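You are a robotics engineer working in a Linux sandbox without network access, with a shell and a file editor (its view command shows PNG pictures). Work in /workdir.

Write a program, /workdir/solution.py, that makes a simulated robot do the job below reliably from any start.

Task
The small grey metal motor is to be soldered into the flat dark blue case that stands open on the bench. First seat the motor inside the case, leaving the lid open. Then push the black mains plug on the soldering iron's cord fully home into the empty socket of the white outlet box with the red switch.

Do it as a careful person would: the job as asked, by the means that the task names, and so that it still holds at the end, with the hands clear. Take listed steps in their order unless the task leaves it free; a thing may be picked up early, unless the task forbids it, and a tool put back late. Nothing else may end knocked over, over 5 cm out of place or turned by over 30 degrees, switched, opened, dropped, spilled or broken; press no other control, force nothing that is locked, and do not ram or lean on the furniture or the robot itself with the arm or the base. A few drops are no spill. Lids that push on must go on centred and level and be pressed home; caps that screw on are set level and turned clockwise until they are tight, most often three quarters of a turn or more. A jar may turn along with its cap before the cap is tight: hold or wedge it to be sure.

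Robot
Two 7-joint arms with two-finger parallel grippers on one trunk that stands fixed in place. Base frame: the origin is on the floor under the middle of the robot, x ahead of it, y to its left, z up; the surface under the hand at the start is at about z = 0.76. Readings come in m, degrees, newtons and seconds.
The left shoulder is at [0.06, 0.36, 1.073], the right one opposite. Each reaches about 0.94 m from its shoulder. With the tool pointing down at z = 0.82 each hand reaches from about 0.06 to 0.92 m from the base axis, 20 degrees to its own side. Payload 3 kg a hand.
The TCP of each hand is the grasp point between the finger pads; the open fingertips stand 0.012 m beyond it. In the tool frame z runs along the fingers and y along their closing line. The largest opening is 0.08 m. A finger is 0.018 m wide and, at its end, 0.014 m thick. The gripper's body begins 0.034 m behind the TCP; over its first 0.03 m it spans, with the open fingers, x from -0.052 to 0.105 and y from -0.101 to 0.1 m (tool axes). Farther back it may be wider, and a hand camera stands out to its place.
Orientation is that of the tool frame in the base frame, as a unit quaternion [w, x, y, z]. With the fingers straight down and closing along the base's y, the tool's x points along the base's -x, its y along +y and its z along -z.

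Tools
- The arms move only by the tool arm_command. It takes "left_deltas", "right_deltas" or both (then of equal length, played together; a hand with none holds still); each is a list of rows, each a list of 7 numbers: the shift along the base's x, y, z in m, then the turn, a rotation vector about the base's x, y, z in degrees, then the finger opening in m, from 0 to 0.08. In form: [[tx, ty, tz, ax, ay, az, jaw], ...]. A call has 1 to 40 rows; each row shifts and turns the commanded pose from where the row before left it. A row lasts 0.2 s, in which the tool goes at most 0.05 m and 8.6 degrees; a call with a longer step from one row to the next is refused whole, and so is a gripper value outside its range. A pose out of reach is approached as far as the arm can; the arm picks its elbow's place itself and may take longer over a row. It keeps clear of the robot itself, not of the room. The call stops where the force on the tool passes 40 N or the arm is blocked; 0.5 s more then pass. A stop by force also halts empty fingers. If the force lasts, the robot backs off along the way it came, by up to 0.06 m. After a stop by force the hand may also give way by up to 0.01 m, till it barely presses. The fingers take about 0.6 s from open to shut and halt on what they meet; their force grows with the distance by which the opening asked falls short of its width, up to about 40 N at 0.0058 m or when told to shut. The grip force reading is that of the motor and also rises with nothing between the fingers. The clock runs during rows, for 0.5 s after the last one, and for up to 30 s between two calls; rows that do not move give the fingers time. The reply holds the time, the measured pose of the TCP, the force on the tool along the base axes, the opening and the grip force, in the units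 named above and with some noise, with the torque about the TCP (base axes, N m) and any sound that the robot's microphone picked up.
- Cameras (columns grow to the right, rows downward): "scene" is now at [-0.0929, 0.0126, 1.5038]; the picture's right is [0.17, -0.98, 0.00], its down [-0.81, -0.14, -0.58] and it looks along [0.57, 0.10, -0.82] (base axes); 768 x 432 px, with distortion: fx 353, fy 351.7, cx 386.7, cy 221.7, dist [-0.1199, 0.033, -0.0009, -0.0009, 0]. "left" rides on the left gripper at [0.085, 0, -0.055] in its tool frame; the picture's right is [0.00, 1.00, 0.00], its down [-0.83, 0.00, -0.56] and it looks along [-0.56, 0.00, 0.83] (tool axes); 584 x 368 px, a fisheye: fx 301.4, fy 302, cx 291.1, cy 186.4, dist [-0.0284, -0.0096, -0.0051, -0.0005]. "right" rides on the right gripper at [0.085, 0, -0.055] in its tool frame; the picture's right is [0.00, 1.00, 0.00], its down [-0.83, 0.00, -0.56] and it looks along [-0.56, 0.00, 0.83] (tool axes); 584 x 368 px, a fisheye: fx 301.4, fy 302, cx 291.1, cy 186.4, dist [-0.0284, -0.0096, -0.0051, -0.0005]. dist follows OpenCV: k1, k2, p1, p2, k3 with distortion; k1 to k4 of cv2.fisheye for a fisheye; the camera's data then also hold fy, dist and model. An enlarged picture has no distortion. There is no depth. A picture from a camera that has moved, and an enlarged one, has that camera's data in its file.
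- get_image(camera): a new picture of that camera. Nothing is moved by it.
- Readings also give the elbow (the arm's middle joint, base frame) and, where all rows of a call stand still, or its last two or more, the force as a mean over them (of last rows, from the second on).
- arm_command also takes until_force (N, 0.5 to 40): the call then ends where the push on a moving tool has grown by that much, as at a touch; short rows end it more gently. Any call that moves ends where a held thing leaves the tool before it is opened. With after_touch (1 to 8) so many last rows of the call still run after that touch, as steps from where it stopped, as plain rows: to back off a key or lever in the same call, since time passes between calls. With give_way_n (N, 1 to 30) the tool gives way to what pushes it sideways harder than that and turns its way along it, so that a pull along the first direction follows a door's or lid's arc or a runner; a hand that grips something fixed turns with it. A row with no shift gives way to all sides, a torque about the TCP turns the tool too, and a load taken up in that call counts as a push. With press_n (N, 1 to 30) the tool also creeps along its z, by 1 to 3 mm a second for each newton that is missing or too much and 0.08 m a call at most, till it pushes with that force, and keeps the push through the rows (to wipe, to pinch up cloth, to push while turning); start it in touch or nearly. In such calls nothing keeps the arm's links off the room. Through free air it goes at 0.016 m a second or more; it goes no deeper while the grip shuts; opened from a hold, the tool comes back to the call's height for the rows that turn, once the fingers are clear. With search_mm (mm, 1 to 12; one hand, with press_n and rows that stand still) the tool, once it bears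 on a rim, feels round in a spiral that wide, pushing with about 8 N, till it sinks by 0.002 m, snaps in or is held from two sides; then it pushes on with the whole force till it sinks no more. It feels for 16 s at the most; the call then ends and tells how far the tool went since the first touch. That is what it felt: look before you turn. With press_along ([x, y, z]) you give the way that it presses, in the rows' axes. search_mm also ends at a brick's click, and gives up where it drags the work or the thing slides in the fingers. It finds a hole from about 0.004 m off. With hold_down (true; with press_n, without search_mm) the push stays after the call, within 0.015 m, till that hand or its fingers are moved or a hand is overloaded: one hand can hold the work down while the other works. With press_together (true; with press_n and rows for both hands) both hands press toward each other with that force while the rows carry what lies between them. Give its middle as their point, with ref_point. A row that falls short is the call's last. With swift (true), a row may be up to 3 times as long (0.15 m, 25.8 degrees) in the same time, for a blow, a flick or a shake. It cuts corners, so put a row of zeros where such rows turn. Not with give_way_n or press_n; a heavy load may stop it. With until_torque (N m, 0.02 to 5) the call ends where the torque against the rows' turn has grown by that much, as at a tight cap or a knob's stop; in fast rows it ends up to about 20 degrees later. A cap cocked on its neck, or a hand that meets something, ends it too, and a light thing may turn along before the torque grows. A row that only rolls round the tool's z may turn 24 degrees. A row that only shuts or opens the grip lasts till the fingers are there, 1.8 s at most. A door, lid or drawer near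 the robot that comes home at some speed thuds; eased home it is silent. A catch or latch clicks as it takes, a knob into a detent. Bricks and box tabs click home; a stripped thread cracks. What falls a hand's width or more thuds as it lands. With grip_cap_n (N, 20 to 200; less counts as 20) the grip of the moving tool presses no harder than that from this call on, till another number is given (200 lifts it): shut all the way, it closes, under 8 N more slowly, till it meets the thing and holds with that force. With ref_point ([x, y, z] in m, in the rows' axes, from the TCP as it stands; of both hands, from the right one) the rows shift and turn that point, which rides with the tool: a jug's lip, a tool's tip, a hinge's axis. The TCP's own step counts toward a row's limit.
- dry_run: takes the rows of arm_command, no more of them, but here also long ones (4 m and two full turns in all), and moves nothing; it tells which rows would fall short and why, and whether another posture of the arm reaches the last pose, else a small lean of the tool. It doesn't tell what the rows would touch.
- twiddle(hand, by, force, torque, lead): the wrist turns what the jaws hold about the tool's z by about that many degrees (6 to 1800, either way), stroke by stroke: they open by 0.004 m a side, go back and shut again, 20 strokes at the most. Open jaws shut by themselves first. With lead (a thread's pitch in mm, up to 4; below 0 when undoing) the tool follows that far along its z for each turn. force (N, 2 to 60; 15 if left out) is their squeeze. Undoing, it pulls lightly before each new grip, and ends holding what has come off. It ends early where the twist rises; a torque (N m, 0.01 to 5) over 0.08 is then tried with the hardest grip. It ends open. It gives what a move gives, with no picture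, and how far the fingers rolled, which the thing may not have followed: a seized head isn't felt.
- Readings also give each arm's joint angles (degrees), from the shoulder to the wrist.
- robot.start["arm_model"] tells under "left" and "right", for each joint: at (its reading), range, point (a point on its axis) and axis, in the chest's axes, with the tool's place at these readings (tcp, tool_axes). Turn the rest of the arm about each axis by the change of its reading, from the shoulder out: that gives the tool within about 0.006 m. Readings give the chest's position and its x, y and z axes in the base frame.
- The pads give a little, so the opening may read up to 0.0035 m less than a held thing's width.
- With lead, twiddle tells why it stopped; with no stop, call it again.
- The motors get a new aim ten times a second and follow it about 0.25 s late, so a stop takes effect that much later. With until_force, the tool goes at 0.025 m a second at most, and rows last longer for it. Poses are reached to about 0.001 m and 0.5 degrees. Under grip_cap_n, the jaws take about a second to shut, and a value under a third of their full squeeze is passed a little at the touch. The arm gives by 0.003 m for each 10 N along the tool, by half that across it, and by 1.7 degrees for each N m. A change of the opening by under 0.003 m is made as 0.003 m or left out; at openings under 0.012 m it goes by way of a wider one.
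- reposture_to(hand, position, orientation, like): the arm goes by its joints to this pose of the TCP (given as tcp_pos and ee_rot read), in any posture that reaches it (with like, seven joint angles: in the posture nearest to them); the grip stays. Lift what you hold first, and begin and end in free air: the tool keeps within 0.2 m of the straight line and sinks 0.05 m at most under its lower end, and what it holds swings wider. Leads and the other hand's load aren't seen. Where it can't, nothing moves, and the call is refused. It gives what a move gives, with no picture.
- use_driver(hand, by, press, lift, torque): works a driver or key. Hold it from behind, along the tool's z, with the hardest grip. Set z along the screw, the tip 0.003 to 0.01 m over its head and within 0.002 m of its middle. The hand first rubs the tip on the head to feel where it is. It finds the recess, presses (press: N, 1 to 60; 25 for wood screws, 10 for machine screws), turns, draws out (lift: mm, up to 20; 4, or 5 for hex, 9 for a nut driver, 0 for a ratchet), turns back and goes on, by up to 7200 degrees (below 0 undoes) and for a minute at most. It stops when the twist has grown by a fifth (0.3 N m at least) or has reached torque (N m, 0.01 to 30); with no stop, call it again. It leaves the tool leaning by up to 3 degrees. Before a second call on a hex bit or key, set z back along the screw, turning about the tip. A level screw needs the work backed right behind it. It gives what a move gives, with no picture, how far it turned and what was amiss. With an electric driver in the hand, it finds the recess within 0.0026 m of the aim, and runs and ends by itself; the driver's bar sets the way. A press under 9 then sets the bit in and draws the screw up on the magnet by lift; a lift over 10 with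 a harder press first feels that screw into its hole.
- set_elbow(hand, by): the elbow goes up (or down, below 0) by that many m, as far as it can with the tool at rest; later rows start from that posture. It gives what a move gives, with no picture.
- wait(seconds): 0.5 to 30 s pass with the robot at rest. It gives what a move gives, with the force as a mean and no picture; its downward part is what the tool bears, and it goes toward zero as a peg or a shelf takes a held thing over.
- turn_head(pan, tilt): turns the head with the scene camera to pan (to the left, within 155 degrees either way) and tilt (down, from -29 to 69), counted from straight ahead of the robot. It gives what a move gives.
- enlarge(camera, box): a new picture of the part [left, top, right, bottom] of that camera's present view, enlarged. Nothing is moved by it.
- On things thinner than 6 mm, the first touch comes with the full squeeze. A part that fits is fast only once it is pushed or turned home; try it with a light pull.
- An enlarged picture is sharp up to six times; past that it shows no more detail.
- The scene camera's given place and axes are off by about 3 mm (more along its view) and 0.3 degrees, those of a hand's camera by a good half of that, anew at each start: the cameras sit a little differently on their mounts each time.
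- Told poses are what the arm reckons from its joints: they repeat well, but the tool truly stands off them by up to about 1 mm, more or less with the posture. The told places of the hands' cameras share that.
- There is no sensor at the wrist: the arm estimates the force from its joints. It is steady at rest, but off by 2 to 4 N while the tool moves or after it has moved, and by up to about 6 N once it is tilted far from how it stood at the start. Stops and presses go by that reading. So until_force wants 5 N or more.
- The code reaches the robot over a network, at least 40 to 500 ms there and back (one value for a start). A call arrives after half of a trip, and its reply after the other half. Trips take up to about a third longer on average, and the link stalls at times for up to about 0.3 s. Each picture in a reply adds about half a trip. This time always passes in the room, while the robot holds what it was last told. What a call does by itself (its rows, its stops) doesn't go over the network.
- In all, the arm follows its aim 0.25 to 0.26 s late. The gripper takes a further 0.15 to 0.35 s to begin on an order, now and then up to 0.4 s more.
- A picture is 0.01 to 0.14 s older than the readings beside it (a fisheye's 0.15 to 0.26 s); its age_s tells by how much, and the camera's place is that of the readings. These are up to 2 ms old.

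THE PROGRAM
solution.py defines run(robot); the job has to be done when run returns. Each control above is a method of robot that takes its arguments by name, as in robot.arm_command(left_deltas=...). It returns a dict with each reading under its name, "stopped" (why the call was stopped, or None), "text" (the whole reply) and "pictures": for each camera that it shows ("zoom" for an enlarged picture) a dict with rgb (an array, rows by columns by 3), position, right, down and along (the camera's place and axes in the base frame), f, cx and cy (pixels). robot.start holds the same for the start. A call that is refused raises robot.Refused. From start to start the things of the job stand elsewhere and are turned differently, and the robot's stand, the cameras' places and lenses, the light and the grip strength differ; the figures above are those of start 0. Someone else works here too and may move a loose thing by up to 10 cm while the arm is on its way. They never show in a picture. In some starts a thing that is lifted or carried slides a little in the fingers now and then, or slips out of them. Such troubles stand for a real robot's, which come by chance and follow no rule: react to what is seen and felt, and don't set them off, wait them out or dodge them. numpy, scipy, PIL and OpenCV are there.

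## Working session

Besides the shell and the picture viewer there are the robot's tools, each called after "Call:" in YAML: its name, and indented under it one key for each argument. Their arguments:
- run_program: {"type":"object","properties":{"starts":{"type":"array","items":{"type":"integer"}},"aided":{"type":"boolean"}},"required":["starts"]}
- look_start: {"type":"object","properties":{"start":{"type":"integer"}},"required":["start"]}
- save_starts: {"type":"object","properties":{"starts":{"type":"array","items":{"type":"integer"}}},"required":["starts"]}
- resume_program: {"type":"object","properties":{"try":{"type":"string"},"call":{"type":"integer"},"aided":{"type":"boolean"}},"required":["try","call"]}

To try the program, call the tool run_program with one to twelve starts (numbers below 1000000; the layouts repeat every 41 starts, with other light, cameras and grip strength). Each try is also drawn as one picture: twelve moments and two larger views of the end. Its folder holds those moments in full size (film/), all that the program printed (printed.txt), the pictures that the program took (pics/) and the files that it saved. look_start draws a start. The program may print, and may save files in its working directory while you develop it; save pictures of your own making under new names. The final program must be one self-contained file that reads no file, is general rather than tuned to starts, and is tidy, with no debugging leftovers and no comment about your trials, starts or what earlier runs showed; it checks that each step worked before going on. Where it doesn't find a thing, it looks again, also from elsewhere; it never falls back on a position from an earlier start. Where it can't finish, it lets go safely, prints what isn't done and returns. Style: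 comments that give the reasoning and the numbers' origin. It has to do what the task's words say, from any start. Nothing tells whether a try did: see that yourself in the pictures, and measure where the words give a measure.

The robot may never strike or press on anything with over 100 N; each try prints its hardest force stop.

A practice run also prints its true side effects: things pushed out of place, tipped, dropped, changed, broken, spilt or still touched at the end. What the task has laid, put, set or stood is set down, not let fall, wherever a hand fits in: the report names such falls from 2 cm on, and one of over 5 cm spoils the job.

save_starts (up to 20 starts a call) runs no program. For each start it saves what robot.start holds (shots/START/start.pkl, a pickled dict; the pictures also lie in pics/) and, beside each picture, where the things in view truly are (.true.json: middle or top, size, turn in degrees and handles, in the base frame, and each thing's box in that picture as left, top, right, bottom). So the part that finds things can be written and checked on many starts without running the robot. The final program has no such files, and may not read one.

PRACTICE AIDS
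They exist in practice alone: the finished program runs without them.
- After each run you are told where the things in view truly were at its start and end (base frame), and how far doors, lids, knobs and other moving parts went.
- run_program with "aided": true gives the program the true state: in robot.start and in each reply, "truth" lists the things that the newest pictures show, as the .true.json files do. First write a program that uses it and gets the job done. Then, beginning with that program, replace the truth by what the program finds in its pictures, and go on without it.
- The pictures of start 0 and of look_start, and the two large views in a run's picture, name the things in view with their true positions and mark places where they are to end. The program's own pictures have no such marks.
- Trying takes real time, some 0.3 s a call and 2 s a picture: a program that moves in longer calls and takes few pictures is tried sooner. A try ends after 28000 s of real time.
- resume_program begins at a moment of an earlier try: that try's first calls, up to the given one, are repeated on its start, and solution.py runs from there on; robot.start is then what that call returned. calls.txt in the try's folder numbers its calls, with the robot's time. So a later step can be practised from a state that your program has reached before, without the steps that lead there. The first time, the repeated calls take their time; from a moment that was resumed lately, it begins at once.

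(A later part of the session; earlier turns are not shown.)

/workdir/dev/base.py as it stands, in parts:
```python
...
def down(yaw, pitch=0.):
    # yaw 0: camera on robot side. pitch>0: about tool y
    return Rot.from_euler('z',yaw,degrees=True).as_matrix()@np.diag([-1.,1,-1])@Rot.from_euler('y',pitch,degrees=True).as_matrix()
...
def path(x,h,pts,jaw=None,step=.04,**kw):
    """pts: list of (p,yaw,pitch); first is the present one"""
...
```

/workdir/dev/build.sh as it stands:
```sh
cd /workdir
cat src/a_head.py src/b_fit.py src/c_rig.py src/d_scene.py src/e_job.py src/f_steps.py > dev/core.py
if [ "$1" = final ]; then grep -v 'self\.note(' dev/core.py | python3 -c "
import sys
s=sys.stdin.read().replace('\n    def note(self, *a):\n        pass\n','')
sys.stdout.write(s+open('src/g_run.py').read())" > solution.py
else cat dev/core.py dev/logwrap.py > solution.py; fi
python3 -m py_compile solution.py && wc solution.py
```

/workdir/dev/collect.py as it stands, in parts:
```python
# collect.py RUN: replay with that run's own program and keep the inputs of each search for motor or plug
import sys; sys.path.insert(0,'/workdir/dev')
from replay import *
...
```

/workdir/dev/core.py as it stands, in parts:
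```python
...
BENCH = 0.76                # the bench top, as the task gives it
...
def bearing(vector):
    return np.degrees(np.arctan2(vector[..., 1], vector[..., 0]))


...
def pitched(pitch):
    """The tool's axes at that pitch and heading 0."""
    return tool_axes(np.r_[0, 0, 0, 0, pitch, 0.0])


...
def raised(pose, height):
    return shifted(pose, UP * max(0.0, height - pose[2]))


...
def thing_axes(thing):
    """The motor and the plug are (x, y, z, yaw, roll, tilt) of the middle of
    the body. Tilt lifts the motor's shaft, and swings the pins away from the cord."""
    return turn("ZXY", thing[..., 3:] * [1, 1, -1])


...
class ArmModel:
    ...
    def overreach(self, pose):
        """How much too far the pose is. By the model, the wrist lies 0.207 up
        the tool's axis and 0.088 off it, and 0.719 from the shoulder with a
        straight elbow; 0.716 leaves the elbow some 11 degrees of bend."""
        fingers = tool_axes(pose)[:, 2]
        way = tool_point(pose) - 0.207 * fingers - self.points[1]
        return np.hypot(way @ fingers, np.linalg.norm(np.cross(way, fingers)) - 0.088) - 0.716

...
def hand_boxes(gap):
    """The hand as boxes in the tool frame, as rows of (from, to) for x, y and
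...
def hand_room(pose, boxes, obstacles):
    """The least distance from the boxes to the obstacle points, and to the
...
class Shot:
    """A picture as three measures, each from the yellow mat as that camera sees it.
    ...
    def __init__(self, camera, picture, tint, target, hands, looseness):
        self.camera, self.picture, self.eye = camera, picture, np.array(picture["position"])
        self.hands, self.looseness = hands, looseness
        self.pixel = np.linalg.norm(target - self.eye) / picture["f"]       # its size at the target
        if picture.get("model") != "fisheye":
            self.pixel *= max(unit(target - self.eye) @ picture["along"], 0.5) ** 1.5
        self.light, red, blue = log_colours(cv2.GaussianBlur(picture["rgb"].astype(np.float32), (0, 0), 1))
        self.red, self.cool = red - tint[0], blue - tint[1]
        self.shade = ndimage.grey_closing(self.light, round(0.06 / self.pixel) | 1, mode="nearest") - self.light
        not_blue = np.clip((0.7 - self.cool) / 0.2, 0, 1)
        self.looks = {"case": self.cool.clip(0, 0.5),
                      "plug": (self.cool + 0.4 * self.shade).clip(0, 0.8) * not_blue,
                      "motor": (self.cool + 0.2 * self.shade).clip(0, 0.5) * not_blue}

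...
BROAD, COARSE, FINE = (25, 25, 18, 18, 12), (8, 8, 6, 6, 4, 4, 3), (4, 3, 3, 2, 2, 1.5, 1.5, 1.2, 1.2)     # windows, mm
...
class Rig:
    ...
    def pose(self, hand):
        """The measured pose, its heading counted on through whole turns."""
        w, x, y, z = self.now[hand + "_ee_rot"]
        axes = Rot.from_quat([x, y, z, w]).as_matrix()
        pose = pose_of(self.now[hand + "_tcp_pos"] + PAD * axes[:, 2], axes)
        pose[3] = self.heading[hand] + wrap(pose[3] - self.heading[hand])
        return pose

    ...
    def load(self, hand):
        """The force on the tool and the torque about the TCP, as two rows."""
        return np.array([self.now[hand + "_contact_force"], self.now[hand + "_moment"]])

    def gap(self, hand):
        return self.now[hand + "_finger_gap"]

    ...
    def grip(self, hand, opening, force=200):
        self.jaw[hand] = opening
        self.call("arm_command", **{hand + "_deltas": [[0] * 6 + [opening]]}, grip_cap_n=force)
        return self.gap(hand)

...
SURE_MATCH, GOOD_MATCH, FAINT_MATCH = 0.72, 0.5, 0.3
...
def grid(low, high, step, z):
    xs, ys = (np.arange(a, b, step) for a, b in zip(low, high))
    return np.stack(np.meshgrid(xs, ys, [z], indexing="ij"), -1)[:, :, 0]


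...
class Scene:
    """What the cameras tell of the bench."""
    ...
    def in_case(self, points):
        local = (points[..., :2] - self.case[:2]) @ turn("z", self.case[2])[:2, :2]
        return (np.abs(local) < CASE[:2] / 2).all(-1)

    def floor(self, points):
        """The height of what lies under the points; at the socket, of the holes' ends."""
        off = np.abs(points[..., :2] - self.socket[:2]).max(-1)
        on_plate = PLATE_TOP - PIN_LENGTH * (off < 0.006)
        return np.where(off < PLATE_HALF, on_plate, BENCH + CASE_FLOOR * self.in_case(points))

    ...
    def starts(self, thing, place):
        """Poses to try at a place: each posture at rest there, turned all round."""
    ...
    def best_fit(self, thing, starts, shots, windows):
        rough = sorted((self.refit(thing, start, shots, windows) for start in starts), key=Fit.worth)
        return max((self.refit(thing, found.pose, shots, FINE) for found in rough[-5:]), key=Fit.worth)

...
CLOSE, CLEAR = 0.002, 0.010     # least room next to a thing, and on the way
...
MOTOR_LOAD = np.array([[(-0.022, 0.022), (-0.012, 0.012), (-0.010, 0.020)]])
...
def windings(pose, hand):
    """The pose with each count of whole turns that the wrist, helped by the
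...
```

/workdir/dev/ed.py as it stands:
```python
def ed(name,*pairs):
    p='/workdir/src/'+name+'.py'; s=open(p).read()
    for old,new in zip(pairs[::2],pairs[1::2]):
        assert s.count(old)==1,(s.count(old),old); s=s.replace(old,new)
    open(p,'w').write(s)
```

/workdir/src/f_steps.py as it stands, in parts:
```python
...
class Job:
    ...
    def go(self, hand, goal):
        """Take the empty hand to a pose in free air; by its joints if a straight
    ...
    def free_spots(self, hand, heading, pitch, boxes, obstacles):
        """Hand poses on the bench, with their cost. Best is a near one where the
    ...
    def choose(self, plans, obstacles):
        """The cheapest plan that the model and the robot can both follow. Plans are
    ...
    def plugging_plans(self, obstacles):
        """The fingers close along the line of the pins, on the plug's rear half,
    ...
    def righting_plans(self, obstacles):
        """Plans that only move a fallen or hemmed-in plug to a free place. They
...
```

```bash
cd /workdir && cat > dev/t_fits.py <<'E'
# t_fits.py THING [variant code file]: refit the recorded searches with the current sources
import sys,glob,pickle,os
os.environ['OMP_NUM_THREADS']='1'
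src=''.join(open(f'/workdir/src/{n}.py').read() for n in('a_head','b_fit','c_rig','d_scene'))
thing=sys.argv[1]; kinds=sys.argv[2].split(',')
for a,b in zip(sys.argv[3::2],sys.argv[4::2]):
    assert a in src,a; src=src.replace(a,b)
exec(src)
D=[];keys=set()
for f in sorted(glob.glob('/workdir/fits/*.pkl')):
    for d in pickle.load(open(f,'rb')):
        if d['thing']!=thing: continue
        g=d['starts'][0][:2]; t=np.array(d['truth']['centre'])
        true=np.linalg.norm(g-t[:2])<.03
        key=(d['run'],*(g/.03).round(),*((t[:2]/.01).round() if true else ()))
        d['kind']='false' if not true else 'wood' if t[0]<d['socket'][0]-.35 else 'mat'
        if true and thing=='motor' and t[2]>.773: d['kind']='case'
        if key not in keys and d['kind'] in kinds: keys.add(key); D.append(d)
def one(d):
    s=Scene(None); s.socket,s.case,s.plug=d['socket'],d['case'],d['plug']
    shots=[Shot(a[0],{**a[1],'rgb':cv2.imdecode(a[1]['rgb'],1)},*a[2:]) for a in d['shots']]
    r=s.best_fit(thing,s.starts(thing,np.r_[d['starts'][0][:2],BENCH]),shots,COARSE); ax=thing_axes(r.pose)
    c=r.pose[:3]+(ax[:,0]*.004 if thing=='motor' else -ax[:,2]*.0095)
    e=np.linalg.norm(c-d['truth']['centre'])*1e3
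    if thing=='plug': e=max(e,abs(np.degrees(np.arccos(ax[2,2]))-d['truth']['tilt'])/4)
    return d['kind'],r.match,r.seen,r.views,e,d['run'],d['call'],d['old'][1],r.pose
from multiprocessing import Pool
with Pool(2) as p: R=p.map(one,D)
for k in kinds:
    v=sorted([r for r in R if r[0]==k and (k!='false' or r[2]>.06)],key=lambda r:r[1]*(-1 if k=='false' else 1)); m=np.array([r[1] for r in v]); e=np.array([r[4] for r in v])
    print(k,len(v),'match',np.percentile(m,[0,10,50,90,100]).round(2),'err',np.percentile(e,[50,90,100]).round(1) if k!='false' else '')
    for r in v[:6]+[r for r in v[6:] if k!='false' and r[4]>4]: print(f'   {r[5]}@{r[6]} {r[1]:.2f} (was {r[7]:.2f}) seen {r[2]:.2f} v{r[3]} err {r[4]:.1f}',r[8][:2].round(2))
E
time python3 dev/t_fits.py plug wood
python3 dev/t_fits.py plug wood 'ndimage.grey_closing(self.light, round(0.06' 'ndimage.grey_closing(ndimage.grey_opening(self.light, round(0.008 / self.pixel) | 1), round(0.06'
python3 dev/t_fits.py plug wood 'ndimage.grey_closing(self.light, round(0.06' 'ndimage.grey_closing(ndimage.grey_opening(self.light, round(0.008 / self.pixel) | 1), round(0.06' 'self.cool + 0.4 * self.shade' 'self.cool + 0.4 * self.shade.clip(0) - self.red.clip(0)' ').clip(0, 0.8) * not' ').clip(-0.2, 0.8) * not'
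```

```text
wood 7 match [0.35 0.36 0.51 0.6  0.64] err [ 1.8 14.  21.8]
   024_start56@582 0.35 (was 0.35) seen 0.50 v3 err 21.8 [ 0.47 -0.15]
   024_start56@202 0.37 (was 0.37) seen 0.52 v3 err 8.8 [ 0.46 -0.14]
   024_start56@232 0.47 (was 0.47) seen 0.56 v3 err 0.9 [ 0.46 -0.15]
   021_start15@207 0.51 (was 0.51) seen 0.41 v2 err 1.8 [ 0.41 -0.24]
   021_start15@164 0.53 (was 0.53) seen 0.56 v3 err 1.8 [ 0.46 -0.11]
   021_start15@244 0.57 (was 0.57) seen 0.47 v3 err 0.8 [ 0.42 -0.24]
wood 7 match [0.5  0.51 0.53 0.62 0.67] err [1.4 2.4 2.6]
   024_start56@582 0.50 (was 0.35) seen 0.56 v3 err 1.2 [ 0.46 -0.16]
   024_start56@232 0.51 (was 0.47) seen 0.55 v3 err 1.3 [ 0.46 -0.15]
   024_start56@202 0.52 (was 0.37) seen 0.55 v3 err 1.4 [ 0.46 -0.15]
   021_start15@207 0.53 (was 0.51) seen 0.40 v2 err 2.6 [ 0.41 -0.23]
   021_start15@164 0.54 (was 0.53) seen 0.56 v3 err 1.8 [ 0.46 -0.11]
   021_start15@244 0.59 (was 0.57) seen 0.44 v3 err 0.8 [ 0.42 -0.24]
wood 7 match [0.78 0.8  0.84 0.86 0.86] err [1.3 1.7 2.2]
   021_start15@207 0.78 (was 0.51) seen 0.44 v3 err 1.4 [ 0.41 -0.24]
   024_start56@582 0.82 (was 0.35) seen 0.58 v3 err 0.7 [ 0.46 -0.16]
   021_start15@283 0.82 (was 0.64) seen 0.51 v3 err 1.3 [ 0.41 -0.35]
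   021_start15@244 0.84 (was 0.57) seen 0.47 v3 err 1.3 [ 0.42 -0.24]
   021_start15@164 0.85 (was 0.53) seen 0.56 v3 err 2.2 [ 0.46 -0.11]
   024_start56@232 0.86 (was 0.47) seen 0.57 v3 err 1.2 [ 0.46 -0.15]
real	0m6.841s
user	0m11.242s
sys	0m0.245s
```

```bash
cd /workdir && python3 dev/t_fits.py plug mat,false
O1='ndimage.grey_closing(self.light, round(0.06'; N1='ndimage.grey_closing(ndimage.grey_opening(self.light, round(0.008 / self.pixel) | 1), round(0.06'
echo ---; python3 dev/t_fits.py plug mat,false "$O1" "$N1" 'self.cool + 0.4 * self.shade' 'self.cool + 0.4 * self.shade.clip(0) - self.red.clip(0)' ').clip(0, 0.8) * not' ').clip(-0.2, 0.8) * not'
echo ---; python3 dev/t_fits.py plug wood,mat,false "$O1" "$N1" 'self.cool + 0.4 * self.shade' 'self.cool + 0.4 * self.shade.clip(0) - self.red.clip(0)'
```

```text
mat 58 match [0.66 0.77 0.85 0.96 0.96] err [ 1.6  2.7 29. ]
   021_start14@217 0.66 (was 0.66) seen 0.56 v3 err 1.7 [ 0.72 -0.  ]
   021_start14@90 0.67 (was 0.67) seen 0.37 v2 err 0.8 [ 0.69 -0.09]
   021_start14@178 0.68 (was 0.68) seen 0.55 v3 err 1.6 [ 0.61 -0.06]
   022_start28@186 0.74 (was 0.74) seen 0.52 v3 err 0.7 [0.62 0.03]
   022_start28@221 0.75 (was 0.75) seen 0.52 v3 err 0.6 [0.61 0.02]
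   022_start28@20 0.76 (was 0.76) seen 0.49 v3 err 0.5 [0.62 0.05]
   024_start21@86 0.82 (was 0.82) seen 0.51 v3 err 29.0 [0.64 0.1 ]
   022_start29@137 0.95 (was 0.95) seen 0.39 v3 err 4.2 [0.88 0.04]
false 18 match [0.37 0.4  0.47 0.56 0.65] err 
   021_start14@132 0.65 (was 0.65) seen 0.27 v2 err 473.0 [0.7  0.39]
   024_start56@193 0.61 (was 0.61) seen 0.21 v2 err 583.1 [0.93 0.21]
   021_start15@277 0.53 (was 0.53) seen 0.22 v2 err 912.2 [0.95 0.38]
   024_start56@199 0.51 (was 0.51) seen 0.30 v2 err 504.4 [0.89 0.12]
   024_start56@284 0.51 (was 0.51) seen 0.31 v2 err 504.3 [0.89 0.12]
   021_start14@136 0.49 (was 0.49) seen 0.27 v2 err 521.4 [0.85 0.42]
---
mat 58 match [0.67 0.77 0.85 0.96 0.96] err [ 1.6  2.8 29.1]
   021_start14@217 0.67 (was 0.66) seen 0.56 v3 err 1.7 [ 0.72 -0.  ]
   021_start14@90 0.68 (was 0.67) seen 0.37 v2 err 0.9 [ 0.69 -0.09]
   021_start14@178 0.68 (was 0.68) seen 0.55 v3 err 1.7 [ 0.61 -0.06]
   022_start28@186 0.73 (was 0.74) seen 0.52 v3 err 0.7 [0.62 0.03]
   022_start28@221 0.75 (was 0.75) seen 0.52 v3 err 0.6 [0.61 0.02]
   022_start28@20 0.76 (was 0.76) seen 0.49 v3 err 0.4 [0.62 0.05]
   024_start21@86 0.82 (was 0.82) seen 0.51 v3 err 29.1 [0.64 0.1 ]
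   022_start29@137 0.96 (was 0.95) seen 0.39 v3 err 4.1 [0.88 0.04]
false 18 match [0.37 0.38 0.42 0.53 0.67] err 
   021_start14@132 0.67 (was 0.65) seen 0.27 v2 err 473.4 [0.7  0.39]
   021_start15@277 0.58 (was 0.53) seen 0.21 v2 err 910.5 [0.95 0.38]
   024_start56@193 0.51 (was 0.61) seen 0.22 v2 err 595.4 [0.94 0.21]
   021_start14@136 0.50 (was 0.49) seen 0.29 v2 err 520.9 [0.86 0.42]
   021_start14@96 0.50 (was 0.47) seen 0.31 v2 err 239.6 [0.89 0.02]
   024_start56@346 0.47 (was 0.47) seen 0.25 v2 err 713.9 [0.96 0.38]
---
wood 7 match [0.78 0.8  0.83 0.86 0.86] err [1.2 1.7 2.2]
   021_start15@207 0.78 (was 0.51) seen 0.44 v3 err 1.3 [ 0.41 -0.24]
   021_start15@283 0.81 (was 0.64) seen 0.50 v3 err 1.3 [ 0.41 -0.35]
   024_start56@582 0.81 (was 0.35) seen 0.58 v3 err 0.7 [ 0.46 -0.16]
   021_start15@244 0.83 (was 0.57) seen 0.47 v3 err 1.2 [ 0.42 -0.24]
   021_start15@164 0.85 (was 0.53) seen 0.56 v3 err 2.2 [ 0.46 -0.11]
   024_start56@202 0.86 (was 0.37) seen 0.57 v3 err 1.1 [ 0.46 -0.15]
mat 58 match [0.67 0.77 0.85 0.96 0.96] err [ 1.5  2.8 29. ]
   021_start14@217 0.67 (was 0.66) seen 0.56 v3 err 1.7 [ 0.72 -0.  ]
   021_start14@90 0.68 (was 0.67) seen 0.37 v2 err 0.8 [ 0.69 -0.09]
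   021_start14@178 0.69 (was 0.68) seen 0.55 v3 err 1.6 [ 0.61 -0.06]
   022_start28@186 0.73 (was 0.74) seen 0.52 v3 err 0.8 [0.62 0.03]
   022_start28@221 0.75 (was 0.75) seen 0.52 v3 err 0.6 [0.61 0.02]
   022_start28@20 0.76 (was 0.76) seen 0.49 v3 err 0.3 [0.62 0.05]
   024_start21@86 0.82 (was 0.82) seen 0.51 v3 err 29.0 [0.64 0.1 ]
   022_start29@137 0.96 (was 0.95) seen 0.39 v3 err 4.1 [0.88 0.04]
false 18 match [0.37 0.38 0.42 0.52 0.66] err 
   021_start14@132 0.66 (was 0.65) seen 0.27 v2 err 473.6 [0.7  0.39]
   021_start15@277 0.57 (was 0.53) seen 0.22 v2 err 910.5 [0.95 0.38]
   021_start14@96 0.49 (was 0.47) seen 0.31 v2 err 239.5 [0.89 0.02]
   024_start56@193 0.49 (was 0.61) seen 0.21 v2 err 598.1 [0.94 0.21]
   024_start56@346 0.49 (was 0.47) seen 0.25 v2 err 714.8 [0.96 0.39]
   021_start14@136 0.48 (was 0.49) seen 0.27 v2 err 523.0 [0.86 0.42]
```

```bash
cd /workdir && python3 dev/t_fits.py motor wood,mat,case,false
O1='ndimage.grey_closing(self.light, round(0.06'; N1='ndimage.grey_closing(ndimage.grey_opening(self.light, round(0.008 / self.pixel) | 1), round(0.06'
echo ---; python3 dev/t_fits.py motor wood,mat,case,false "$O1" "$N1" 'self.cool + 0.2 * self.shade' 'self.cool + 0.2 * self.shade.clip(0) - self.red.clip(0)' ').clip(0, 0.5) * not' ').clip(-0.2, 0.5) * not'
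```

```text
wood 35 match [0.74 0.81 0.9  0.95 0.96] err [1.7 3.  9.4]
   022_start19@26 0.74 (was 0.74) seen 0.27 v3 err 0.4 [ 0.44 -0.12]
   022_start24@56 0.76 (was 0.76) seen 0.31 v3 err 1.0 [0.33 0.05]
   021_start16@23 0.80 (was 0.80) seen 0.31 v3 err 1.7 [0.48 0.01]
   022_start24@23 0.80 (was 0.80) seen 0.31 v3 err 1.8 [0.33 0.13]
   024_start56@58 0.82 (was 0.82) seen 0.22 v2 err 1.0 [0.36 0.23]
   021_start16@53 0.83 (was 0.83) seen 0.29 v3 err 2.2 [0.41 0.05]
   022_start22@23 0.85 (was 0.85) seen 0.21 v2 err 9.4 [0.35 0.21]
   022_start28@119 0.91 (was 0.91) seen 0.20 v2 err 8.2 [0.38 0.07]
mat 7 match [0.76 0.82 0.87 0.92 0.92] err [1.3 1.9 2. ]
   024_start21@61 0.76 (was 0.76) seen 0.13 v3 err 1.8 [0.68 0.08]
   024_start21@23 0.86 (was 0.86) seen 0.18 v3 err 1.9 [0.7  0.09]
   024_start21@89 0.86 (was 0.86) seen 0.23 v3 err 2.0 [0.69 0.08]
   023_start49@23 0.87 (was 0.87) seen 0.31 v3 err 0.8 [0.68 0.22]
   022_start23@23 0.91 (was 0.91) seen 0.31 v3 err 0.8 [0.65 0.06]
   023_start64@23 0.92 (was 0.92) seen 0.31 v3 err 1.1 [0.66 0.06]
case 23 match [0.37 0.58 0.69 0.86 0.89] err [ 2.2  3.6 11.4]
   024_start64@149 0.37 (was 0.37) seen 0.18 v2 err 11.4 [0.79 0.05]
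   022_start25@95 0.48 (was 0.48) seen 0.26 v3 err 1.2 [0.59 0.17]
   024_start27@61 0.57 (was 0.57) seen 0.28 v3 err 2.4 [0.6  0.11]
   022_start26@61 0.60 (was 0.60) seen 0.22 v2 err 2.4 [ 0.6  -0.03]
   022_start24@94 0.61 (was 0.61) seen 0.25 v3 err 3.6 [0.67 0.2 ]
   024_start65@61 0.62 (was 0.62) seen 0.23 v2 err 4.1 [0.66 0.21]
false 20 match [0.   0.05 0.36 0.53 0.57] err 
   024_start21@55 0.57 (was 0.57) seen 0.20 v2 err 286.7 [0.85 0.31]
   022_start29@23 0.55 (was 0.55) seen 0.20 v2 err 532.6 [0.85 0.31]
   022_start24@53 0.53 (was 0.53) seen 0.20 v2 err 647.3 [0.9  0.36]
   024_start56@55 0.52 (was 0.52) seen 0.19 v2 err 477.5 [0.85 0.21]
   024_start69@85 0.51 (was 0.51) seen 0.20 v2 err 611.5 [0.85 0.21]
   024_start21@58 0.50 (was 0.50) seen 0.19 v2 err 283.7 [ 0.85 -0.14]
---
wood 35 match [0.89 0.92 0.97 0.98 0.99] err [1.5 2.7 4. ]
   021_start16@23 0.89 (was 0.80) seen 0.31 v3 err 1.5 [0.48 0.01]
   022_start19@26 0.90 (was 0.74) seen 0.27 v3 err 0.8 [ 0.44 -0.12]
   024_start56@58 0.91 (was 0.82) seen 0.22 v2 err 1.0 [0.36 0.23]
   022_start22@23 0.92 (was 0.85) seen 0.21 v2 err 1.6 [0.35 0.21]
   022_start24@23 0.93 (was 0.80) seen 0.31 v3 err 1.8 [0.33 0.13]
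   022_start28@23 0.94 (was 0.85) seen 0.21 v2 err 1.4 [0.36 0.17]
mat 7 match [0.77 0.82 0.88 0.92 0.93] err [1.3 2.  2.1]
   024_start21@61 0.77 (was 0.76) seen 0.13 v3 err 1.8 [0.68 0.08]
   024_start21@23 0.86 (was 0.86) seen 0.18 v3 err 1.9 [0.7  0.09]
   024_start21@89 0.87 (was 0.86) seen 0.23 v3 err 2.1 [0.69 0.08]
   023_start49@23 0.88 (was 0.87) seen 0.31 v3 err 0.8 [0.68 0.22]
   022_start23@23 0.91 (was 0.91) seen 0.31 v3 err 0.8 [0.65 0.06]
   023_start64@23 0.92 (was 0.92) seen 0.31 v3 err 1.1 [0.66 0.06]
case 23 match [0.38 0.58 0.69 0.87 0.91] err [2.1 3.6 8.6]
   024_start64@149 0.38 (was 0.37) seen 0.17 v2 err 8.6 [0.79 0.05]
   022_start25@95 0.48 (was 0.48) seen 0.26 v3 err 1.2 [0.59 0.17]
   024_start27@61 0.57 (was 0.57) seen 0.28 v3 err 2.5 [0.6  0.11]
   022_start24@94 0.61 (was 0.61) seen 0.25 v3 err 3.6 [0.67 0.2 ]
   021_start17@93 0.62 (was 0.62) seen 0.28 v3 err 2.1 [ 0.72 -0.16]
   022_start29@64 0.62 (was 0.62) seen 0.25 v3 err 2.4 [ 0.61 -0.05]
   024_start65@61 0.63 (was 0.62) seen 0.22 v2 err 4.1 [0.66 0.21]
false 20 match [0.01 0.09 0.43 0.54 0.57] err 
   024_start21@55 0.57 (was 0.57) seen 0.20 v2 err 286.5 [0.85 0.31]
   022_start29@23 0.56 (was 0.55) seen 0.20 v2 err 532.8 [0.85 0.31]
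   024_start21@58 0.53 (was 0.50) seen 0.19 v2 err 283.6 [ 0.85 -0.14]
   024_start69@85 0.53 (was 0.51) seen 0.19 v2 err 613.3 [0.84 0.21]
   024_start56@55 0.53 (was 0.52) seen 0.20 v2 err 488.4 [0.85 0.21]
   022_start24@53 0.53 (was 0.53) seen 0.20 v2 err 647.1 [0.9  0.36]
```

```bash
cd /workdir && for f in runs/02[0-4]*/log.txt; do n=$(grep '^# choose' $f | awk '{if($3=="none")c++; else {if(c>=3) k++; c=0}} END{print k+0}'); [ $n -gt 0 ] && echo $f $n; done; cat > /tmp/e.py <<'E'
import sys; sys.path.insert(0,'/workdir/dev')
from ed import ed
ed('a_head',
'''        self.shade = ndimage.grey_closing(self.light, round(0.06 / self.pixel) | 1, mode="nearest") - self.light
        not_blue = np.clip((0.7 - self.cool) / 0.2, 0, 1)
''','''        dull = ndimage.grey_opening(self.light, round(0.008 / self.pixel) | 1)      # without the shiny pins
        self.shade = (ndimage.grey_closing(dull, round(0.06 / self.pixel) | 1, mode="nearest") - self.light).clip(0)
        grey, not_blue = self.cool - self.red.clip(0), np.clip((0.7 - self.cool) / 0.2, 0, 1)
''',
'(self.cool + 0.4 * self.shade)','(grey + 0.4 * self.shade)',
'(self.cool + 0.2 * self.shade)','(grey + 0.2 * self.shade)')
E
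grep -n "not_blue = " src/*.py; python3 /tmp/e.py; python3 dev/t_fits.py motor wood,case
```

```text
runs/022_start21/log.txt 2
runs/024_start21/log.txt 18
runs/024_start56/log.txt 4
src/b_fit.py:49:        not_blue = np.clip((0.7 - self.cool) / 0.2, 0, 1)
wood 35 match [0.74 0.81 0.9  0.95 0.96] err [1.7 3.  9.4]
   022_start19@26 0.74 (was 0.74) seen 0.27 v3 err 0.4 [ 0.44 -0.12]
   022_start24@56 0.76 (was 0.76) seen 0.31 v3 err 1.0 [0.33 0.05]
   021_start16@23 0.80 (was 0.80) seen 0.31 v3 err 1.7 [0.48 0.01]
   022_start24@23 0.80 (was 0.80) seen 0.31 v3 err 1.8 [0.33 0.13]
   024_start56@58 0.82 (was 0.82) seen 0.22 v2 err 1.0 [0.36 0.23]
   021_start16@53 0.83 (was 0.83) seen 0.29 v3 err 2.2 [0.41 0.05]
   022_start22@23 0.85 (was 0.85) seen 0.21 v2 err 9.4 [0.35 0.21]
   022_start28@119 0.91 (was 0.91) seen 0.20 v2 err 8.2 [0.38 0.07]
case 23 match [0.37 0.58 0.69 0.86 0.89] err [ 2.2  3.6 11.4]
   024_start64@149 0.37 (was 0.37) seen 0.18 v2 err 11.4 [0.79 0.05]
   022_start25@95 0.48 (was 0.48) seen 0.26 v3 err 1.2 [0.59 0.17]
   024_start27@61 0.57 (was 0.57) seen 0.28 v3 err 2.4 [0.6  0.11]
   022_start26@61 0.60 (was 0.60) seen 0.22 v2 err 2.4 [ 0.6  -0.03]
   022_start24@94 0.61 (was 0.61) seen 0.25 v3 err 3.6 [0.67 0.2 ]
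   024_start65@61 0.62 (was 0.62) seen 0.23 v2 err 4.1 [0.66 0.21]Traceback (most recent call last):
  File "/tmp/e.py", line 3, in <module>
    ed('a_head',
    ~~^^^^^^^^^^
    '''        self.shade = ndimage.grey_closing(self.light, round(0.06 / self.pixel) | 1, mode="nearest") - self.light
    ^^^^^^^^^^^^^^^^^^^^^^^^^^^^^^^^^^^^^^^^^^^^^^^^^^^^^^^^^^^^^^^^^^^^^^^^^^^^^^^^^^^^^^^^^^^^^^^^^^^^^^^^^^^^^^^^^^^
    ...<5 lines>...
    '(self.cool + 0.4 * self.shade)','(grey + 0.4 * self.shade)',
    ^^^^^^^^^^^^^^^^^^^^^^^^^^^^^^^^^^^^^^^^^^^^^^^^^^^^^^^^^^^^^
    '(self.cool + 0.2 * self.shade)','(grey + 0.2 * self.shade)')
    ^^^^^^^^^^^^^^^^^^^^^^^^^^^^^^^^^^^^^^^^^^^^^^^^^^^^^^^^^^^^^
  File "/workdir/dev/ed.py", line 4, in ed
    assert s.count(old)==1,(s.count(old),old); s=s.replace(old,new)
           ^^^^^^^^^^^^^^^
AssertionError: (0, '        self.shade = ndimage.grey_closing(self.light, round(0.06 / self.pixel) | 1, mode="nearest") - self.light\n        not_blue = np.clip((0.7 - self.cool) / 0.2, 0, 1)\n')
```

```bash
cd /workdir && sed -i "s/ed('a_head',/ed('b_fit',/" /tmp/e.py && python3 /tmp/e.py && cat > /tmp/e.py <<'E'
import sys; sys.path.insert(0,'/workdir/dev')
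from ed import ed
ed('d_scene',
'''# How far off a first guess may be, and how much of a thing's outline must show.
# A thing matches by 0.6 to 0.95; something else by about 0.5 at most, or 0.65 if
# only one camera sees it. The motor in the case is fainter, as it mirrors the blue.
''','''# How far off a first guess may be, and how much of a thing's outline must show.
# A thing matches by 0.67 to 0.98, a dark tool by 0.5 and seldom by up to 0.66.
# The motor in the case is fainter, as it mirrors the blue.
''',
'SURE_MATCH, GOOD_MATCH, FAINT_MATCH = 0.72, 0.5, 0.3','SURE_MATCH, GOOD_MATCH, FAIR_MATCH, FAINT_MATCH = 0.72, 0.62, 0.5, 0.3',
'# where the motor and the plug were last seen or put','# where the motor and the plug were last seen, put or lost',
'spots = grid((0.25, -0.45), (self.socket[0] + 0.08, 0.45), 0.003, BENCH)','spots = grid((0.2, -0.5), (self.socket[0] + 0.08, 0.5), 0.003, BENCH)',
'''    def merit(self, thing, found):
        """Above 0 if enough of the outline is in view, and enough of that matches.
        In a single view many a dark thing would pass, so more is asked of it."""
        needed = GOOD_MATCH if found.views > 1 else SURE_MATCH
        if thing == "motor" and self.in_case(found.pose):
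            needed = FAINT_MATCH
        doubts = sum(np.linalg.norm((found.pose[:3] - place)[:2]) < 0.03 for place in self.doubted if thing != "case")
        return min(found.match - needed, 10 * (found.seen - 0.06)) * 0.3 ** doubts

    def guesses(self, thing, wide):
        """Places to look at, each with the merit that ends the search there."""
        if thing in self.expected:
            yield self.expected[thing], 0.05
''','''    def doubts(self, pose):
        return sum(spacing(pose, place) < 0.03 for place in self.doubted)

    def merit(self, thing, found):
        """Above 0 if enough of the outline is in view, and enough of that matches.
        More is asked of a single view, and of a place far from where the thing was."""
        if thing == "motor" and self.in_case(found.pose):
            needed = FAINT_MATCH
        elif found.views < 2:
            needed = SURE_MATCH
        elif thing == "case" or (thing in self.expected and spacing(found.pose, self.expected[thing]) < 0.15):
            needed = FAIR_MATCH
        else:
            needed = GOOD_MATCH
        if thing != "case":
            needed += 0.05 * self.doubts(found.pose)
        return min(found.match - needed, 10 * (found.seen - 0.06))

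    def guesses(self, thing, wide):
        """Places to look at, the most promising first."""
        if thing in self.expected:
            yield np.r_[self.expected[thing][:2], self.floor(self.expected[thing]) + 0.02]
''',
'            yield found.pose[:3], 0.2\n','            yield found.pose[:3]\n',
'for guess, enough in self.guesses(thing, wide):','for guess in self.guesses(thing, wide):',
'            if best > enough:\n','            if best > 0.15:\n',
'''        needed = FAINT_MATCH if self.in_case(known) else GOOD_MATCH
        if found.seen > 0.04 and (found.match < needed or np.linalg.norm((found.pose - known)[:2]) > 0.008):
''','''        needed = FAINT_MATCH if self.in_case(known) else FAIR_MATCH
        if found.seen > 0.04 and (found.match < needed or spacing(found.pose, known) > 0.008):
''',
'if np.linalg.norm(self.case[:2] - self.case_doubted) > 0.005 and','if spacing(self.case, self.case_doubted) > 0.005 and',
'''    def plug_in_socket(self):''','''    def plug_by_motor(self):
        """Whether the plug lies within the wide hand's span of the motor."""
        return self.plug is not None and not self.plug_in_socket() and spacing(self.plug, self.motor) < 0.12

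    def plug_in_socket(self):''')
ed('a_head','''def unit(vector):''','''def spacing(a, b):
    """The level distance between two places or poses."""
    return np.linalg.norm(a[:2] - b[:2])


def unit(vector):''')
ed('e_job',
'# One that only moves the thing aside tells how it ends: (heading, pitch).','# One that only moves the thing aside tells at what pitch to let it go.',
'''MOTOR_LOAD = np.array([[(-0.022, 0.022), (-0.012, 0.012), (-0.010, 0.020)]])
PLUG_LOAD = np.array([[(-0.035, 0.035), (-0.018, 0.018), (-0.015, 0.040)]])
MOTOR_GAPS, PLUG_GAPS = (0.017, 0.036), (0.031, 0.0368)
''','''LOADS = {"motor": np.array([[(-0.022, 0.022), (-0.012, 0.012), (-0.010, 0.020)]]),
         "plug": np.array([[(-0.035, 0.035), (-0.018, 0.018), (-0.015, 0.040)]])}
GAPS = {"motor": (0.017, 0.036), "plug": (0.031, 0.0368)}
''')
ed('f_steps',
'self.carried = None     # the boxes round what a hand holds in the air','self.carried = None     # the thing that a hand holds in the air',
'''            rig.grip(hand, rig.gap(hand) + 0.013)
        self.carried = None
        pose, model''','''            rig.grip(hand, rig.gap(hand) + 0.013)
            if self.carried:
                self.seen.expected[self.carried], self.carried = rig.pose(hand)[:3], None
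        pose, model''',
'''    def free_spots(self, hand, heading, pitch, boxes, obstacles):
        """Hand poses on the bench, with their cost. Best is a near one where the
        hand has room, and the thing room to topple and be taken again. Each is
        also offered with half the turn, for a wrist that can't do more."""
        pose, steps = self.rig.pose(hand), np.arange(-0.21, 0.22, 0.03)
        for dx, dy, share in itertools.product(steps, steps, (1, 0.5)):
            spot = np.r_[pose[:2] + [dx, dy], BENCH + 0.01, pose[3] + share * (heading - pose[3]), share * pitch, 0]
            if 0.33 < spot[0] < self.seen.socket[0] - 0.1 and self.rig.models[hand].overreach(spot) < -0.02:
                room = min(hand_room(raised(spot, BENCH + z), boxes, obstacles) for z in (0.025, 0.06, 0.1))
                around = np.linalg.norm(obstacles[:, :2] - spot[:2], axis=1).min()
                yield 5 * np.hypot(dx, dy) - 200 * min(room, CLEAR) - 20 * min(around, 0.09) - 2 * share, spot

    def set_down(self, hand, heading, pitch):
        """Lower what the hand holds onto a free spot; failing that, straight down."""
        rig, pose, model = self.rig, self.rig.pose(hand), self.rig.models[hand]
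        boxes = np.r_[hand_boxes(0.05), self.carried]
        obstacles = self.seen.obstacles("clutter", "cord", *self.seen.expected)
        spots = list(self.free_spots(hand, heading, pitch, boxes, obstacles))
''','''    def free_spots(self, hand, pitch, boxes, obstacles):
        """Other places on the bench as hand poses, with their cost. The hand needs
        room there, and the thing room to be taken again from any side. Near ones
        with little turn are best: a cord that is bent out of its shape topples the plug."""
        pose, steps = self.rig.pose(hand), np.arange(-0.21, 0.22, 0.03)
        for dx, dy, turned in itertools.product(steps, steps, (0, -45, 45, -90, 90)):
            spot = np.r_[pose[:2] + [dx, dy], BENCH + 0.01, pose[3] + turned, pitch, 0]
            on_bench = 0.35 < spot[0] < self.seen.socket[0] - 0.1 and abs(spot[1]) < 0.35
            if on_bench and spacing(spot, pose) > 0.04 and self.rig.models[hand].overreach(spot) < -0.02:
                room = min(CLEAR, *(hand_room(raised(spot, BENCH + z), boxes, obstacles) for z in (0.025, 0.06, 0.1)))
                around = min(0.125, np.linalg.norm(obstacles[:, :2] - spot[:2], axis=1).min())
                yield 8 * spacing(spot, pose) + abs(turned) / 60 - 200 * room - 20 * around, spot

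    def set_down(self, hand, pitch):
        """Lower what the hand holds onto a free spot; failing that, straight down."""
        rig, pose, model = self.rig, self.rig.pose(hand), self.rig.models[hand]
        boxes = np.r_[hand_boxes(0.05), LOADS[self.carried]]
        obstacles = self.seen.obstacles("clutter", *(("plug", "cord") if self.carried == "motor" else ("motor",)))
        spots = list(self.free_spots(hand, pitch, boxes, obstacles))
''',
'''if self.carried is not None and self.rig.gap(hand) > 0.012:''','''if self.carried and self.rig.gap(hand) > 0.012:''',
'self.set_down(hand, *self.rig.pose(hand)[3:5])','self.set_down(hand, self.rig.pose(hand)[4])',
'def fetch(self, thing, make_plan, gaps, load):','def fetch(self, thing, make_plan):',
'if not gaps[0] < rig.grip(hand, 0.0) < gaps[1]:','if not GAPS[thing][0] < rig.grip(hand, 0.0) < GAPS[thing][1]:',
'''        self.carried = load
        del self.seen.expected[thing]
''','''        self.carried, self.seen.doubted = thing, []
''',
'np.r_[boxes, MOTOR_LOAD]','np.r_[boxes, LOADS["motor"]]',
'np.r_[boxes, PLUG_LOAD]','np.r_[boxes, LOADS["plug"]]',
'''        """Across the motor's body if there is room, else by its ends. The plug
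        and the cord come to no harm if brushed, so they are given up last. If no
        grasp suits the case, the motor is first moved to a freer place."""''',
'''        """Across the motor's body if there is room, else by its ends. The cord comes to
        no harm if brushed, and the clutter's shape is known only roughly, so they may
        be given up. If no grasp suits the case, the motor is first moved to a freer place."""''',
'("plug",), ()):','("plug",)):',
'pick._replace(aside=pick.grasp[3:5])','pick._replace(aside=pick.grasp[4])',
'''        plan = self.fetch("motor", self.motor_plan, MOTOR_GAPS, MOTOR_LOAD)
        if plan.aside is not None:
            return self.set_down(plan.hand, *plan.aside)
''','''        # If it couldn't be taken for the plug beside it, that is moved aside.
        if self.seen.plug_by_motor() and self.seen.doubts(self.seen.motor):
            plan = self.fetch("plug", lambda: self.plug_plan(plugging=False))
        else:
            plan = self.fetch("motor", self.motor_plan)
        if plan.aside is not None:
            return self.set_down(plan.hand, plan.aside)
''',
'def plug_plan(self):','def plug_plan(self, plugging=True):',
'''            if plan := self.choose([*self.plugging_plans(obstacles), *self.righting_plans(obstacles)], obstacles):
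''','''            direct = self.plugging_plans(obstacles) if plugging else []
            if plan := self.choose([*direct, *self.righting_plans(obstacles)], obstacles):
''',
'''        """Plans that only move a fallen or hemmed-in plug to a free place. They
        turn its pins downward by pitching the hand, and its cord towards the robot.
        One that lies on its side is taken by its front and back, above the cord.
        A palm that comes down on a cord that stands up would roll the plug over."""''',
'''        """Plans that only move a fallen or hemmed-in plug to a free place, and turn
        its pins downward by pitching the hand. One that lies on its side is taken
        by its front and back, above the cord. A palm that comes down on a cord that
        stands up would roll the plug over."""''',
'''            released = pitched(release) @ in_hand
            yaw = bearing(released[:, 0]) if on_side else bearing(released[:, 1]) - 90
''','',
'''                heading = min(windings(np.r_[0, 0, 0, self.seen.socket[3] - yaw, 0, 0], hand),
                              key=lambda pose: abs(pose[3] - plan.grasp[3]))[3]
                yield plan._replace(aside=(heading, release))
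''','''                yield plan._replace(aside=release)
''',
'''        plan = self.fetch("plug", self.plug_plan, PLUG_GAPS, PLUG_LOAD)
        if plan.aside is not None:
            return self.set_down(plan.hand, *plan.aside)
''','''        plan = self.fetch("plug", self.plug_plan)
        if plan.aside is not None:
            return self.set_down(plan.hand, plan.aside)
''',
'''                self.carried = PLUG_LOAD
                del self.seen.expected["plug"]
''','''                self.carried = "plug"
''')
E
python3 /tmp/e.py && bash dev/build.sh && awk 'length>120' src/*.py; grep -n "_LOAD\|_GAPS" src/*.py; python3 dev/t_fits.py motor wood,case,false; cat dev/t_right.py
```

```text
 1741 11076 91835 solution.py
wood 35 match [0.87 0.91 0.96 0.98 0.99] err [1.5 2.8 4.1]
   022_start19@26 0.87 (was 0.74) seen 0.27 v3 err 0.9 [ 0.44 -0.12]
   021_start16@23 0.89 (was 0.80) seen 0.31 v3 err 1.5 [0.48 0.01]
   024_start56@58 0.90 (was 0.82) seen 0.22 v2 err 1.1 [0.36 0.23]
   022_start22@23 0.91 (was 0.85) seen 0.21 v2 err 1.6 [0.35 0.21]
   022_start24@23 0.92 (was 0.80) seen 0.31 v3 err 1.7 [0.33 0.13]
   024_start64@53 0.92 (was 0.85) seen 0.31 v3 err 0.7 [0.56 0.03]
   024_start69@53 0.95 (was 0.91) seen 0.21 v2 err 4.1 [0.27 0.21]
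case 23 match [0.37 0.57 0.69 0.87 0.91] err [2.1 4.  8.6]
   024_start64@149 0.37 (was 0.37) seen 0.17 v2 err 8.6 [0.79 0.05]
   022_start25@95 0.48 (was 0.48) seen 0.26 v3 err 1.2 [0.59 0.17]
   024_start27@61 0.57 (was 0.57) seen 0.28 v3 err 2.5 [0.6  0.11]
   022_start26@61 0.57 (was 0.60) seen 0.22 v2 err 7.6 [ 0.6  -0.03]
   022_start24@94 0.61 (was 0.61) seen 0.25 v3 err 3.6 [0.67 0.2 ]
   021_start17@93 0.62 (was 0.62) seen 0.28 v3 err 2.1 [ 0.72 -0.16]
   024_start65@61 0.63 (was 0.62) seen 0.22 v2 err 4.1 [0.66 0.21]
false 20 match [0.   0.01 0.35 0.53 0.57] err 
   024_start21@55 0.57 (was 0.57) seen 0.20 v2 err 286.5 [0.85 0.31]
   022_start29@23 0.56 (was 0.55) seen 0.20 v2 err 532.8 [0.85 0.31]
   024_start56@55 0.53 (was 0.52) seen 0.20 v2 err 488.4 [0.85 0.21]
   024_start69@85 0.53 (was 0.51) seen 0.19 v2 err 613.2 [0.84 0.21]
   022_start24@53 0.53 (was 0.53) seen 0.20 v2 err 647.1 [0.9  0.36]
   022_start19@23 0.48 (was 0.46) seen 0.20 v2 err 551.7 [0.85 0.26]
import sys; sys.path.insert(0,'/workdir/dev')
from replay import *
R=records('023_start64')
G,RR=load('023_start64',wrap=False); globals().update({k:v for k,v in G.items() if not k.startswith('__')})
J=Job(RR); J.rig.can_follow=lambda *a:True
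J.rig.now=R[360][2]
for h in SIDE:
    pose=np.array([0.36, 0.56 * SIDE[h], 1.08, 115 * SIDE[h], -20, 0]); q=Rot.from_matrix(tool_axes(pose)).as_quat()
    J.rig.now[h+'_tcp_pos']=tool_point(pose); J.rig.now[h+'_ee_rot']=q[[3,0,1,2]]; J.rig.now[h+'_joint angles']=J.rig.models[h].posture(pose); J.rig.heading[h]=pose[3]
J.seen.socket=np.r_[.885,.04,PLATE_TOP,0]; J.seen.case=np.r_[.7,.15,66,95.3]; J.seen.motor=np.r_[.7,.15,.775,0,0,0]
for post in ((0,-90),(0,-50),(90,0),(180,0),(0,30)):
  for yaw in range(0,360,60):
    p=np.r_[.55,-.08,0,yaw,post][None]; p[:,2]=BENCH-np.concatenate(convex_parts('plug',p),1)[...,2].min(1); J.seen.plug=p[0]
    plan=J.plug_plan()
    print(post,yaw,plan and (plan.hand,round(plan.cost,2),plan.grasp[3:5].round(),plan.aside and np.round(plan.aside), plan.legs[-1].route[-1][3:5].round()))
```

```bash
cd /workdir && cp dev/core.py dev/cores/025.py && python3 dev/replay.py 024_start58 2>&1 | tail -3; grep -E "held_plug|plug_at_hand" /tmp/rp/log.txt | cut -c1-130; echo; grep -E "held_plug|plug_at_hand" runs/024_start58/log.txt | cut -c1-130
```

```text
Setback: the hand fell short of its goal
diverged at 30: dry_run vs get_image

# plug_at_hand [0.9, -0.3, 1.0] yaw -0.1 tilt -1,4/3 match 0.89 seen 0.656 0.6s
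# held_plug tips [-11.5, 1.2, 37.1] pitch 38.2 socket [0.9, 0.1, -0.0] yaw 0.1 0.6s
```

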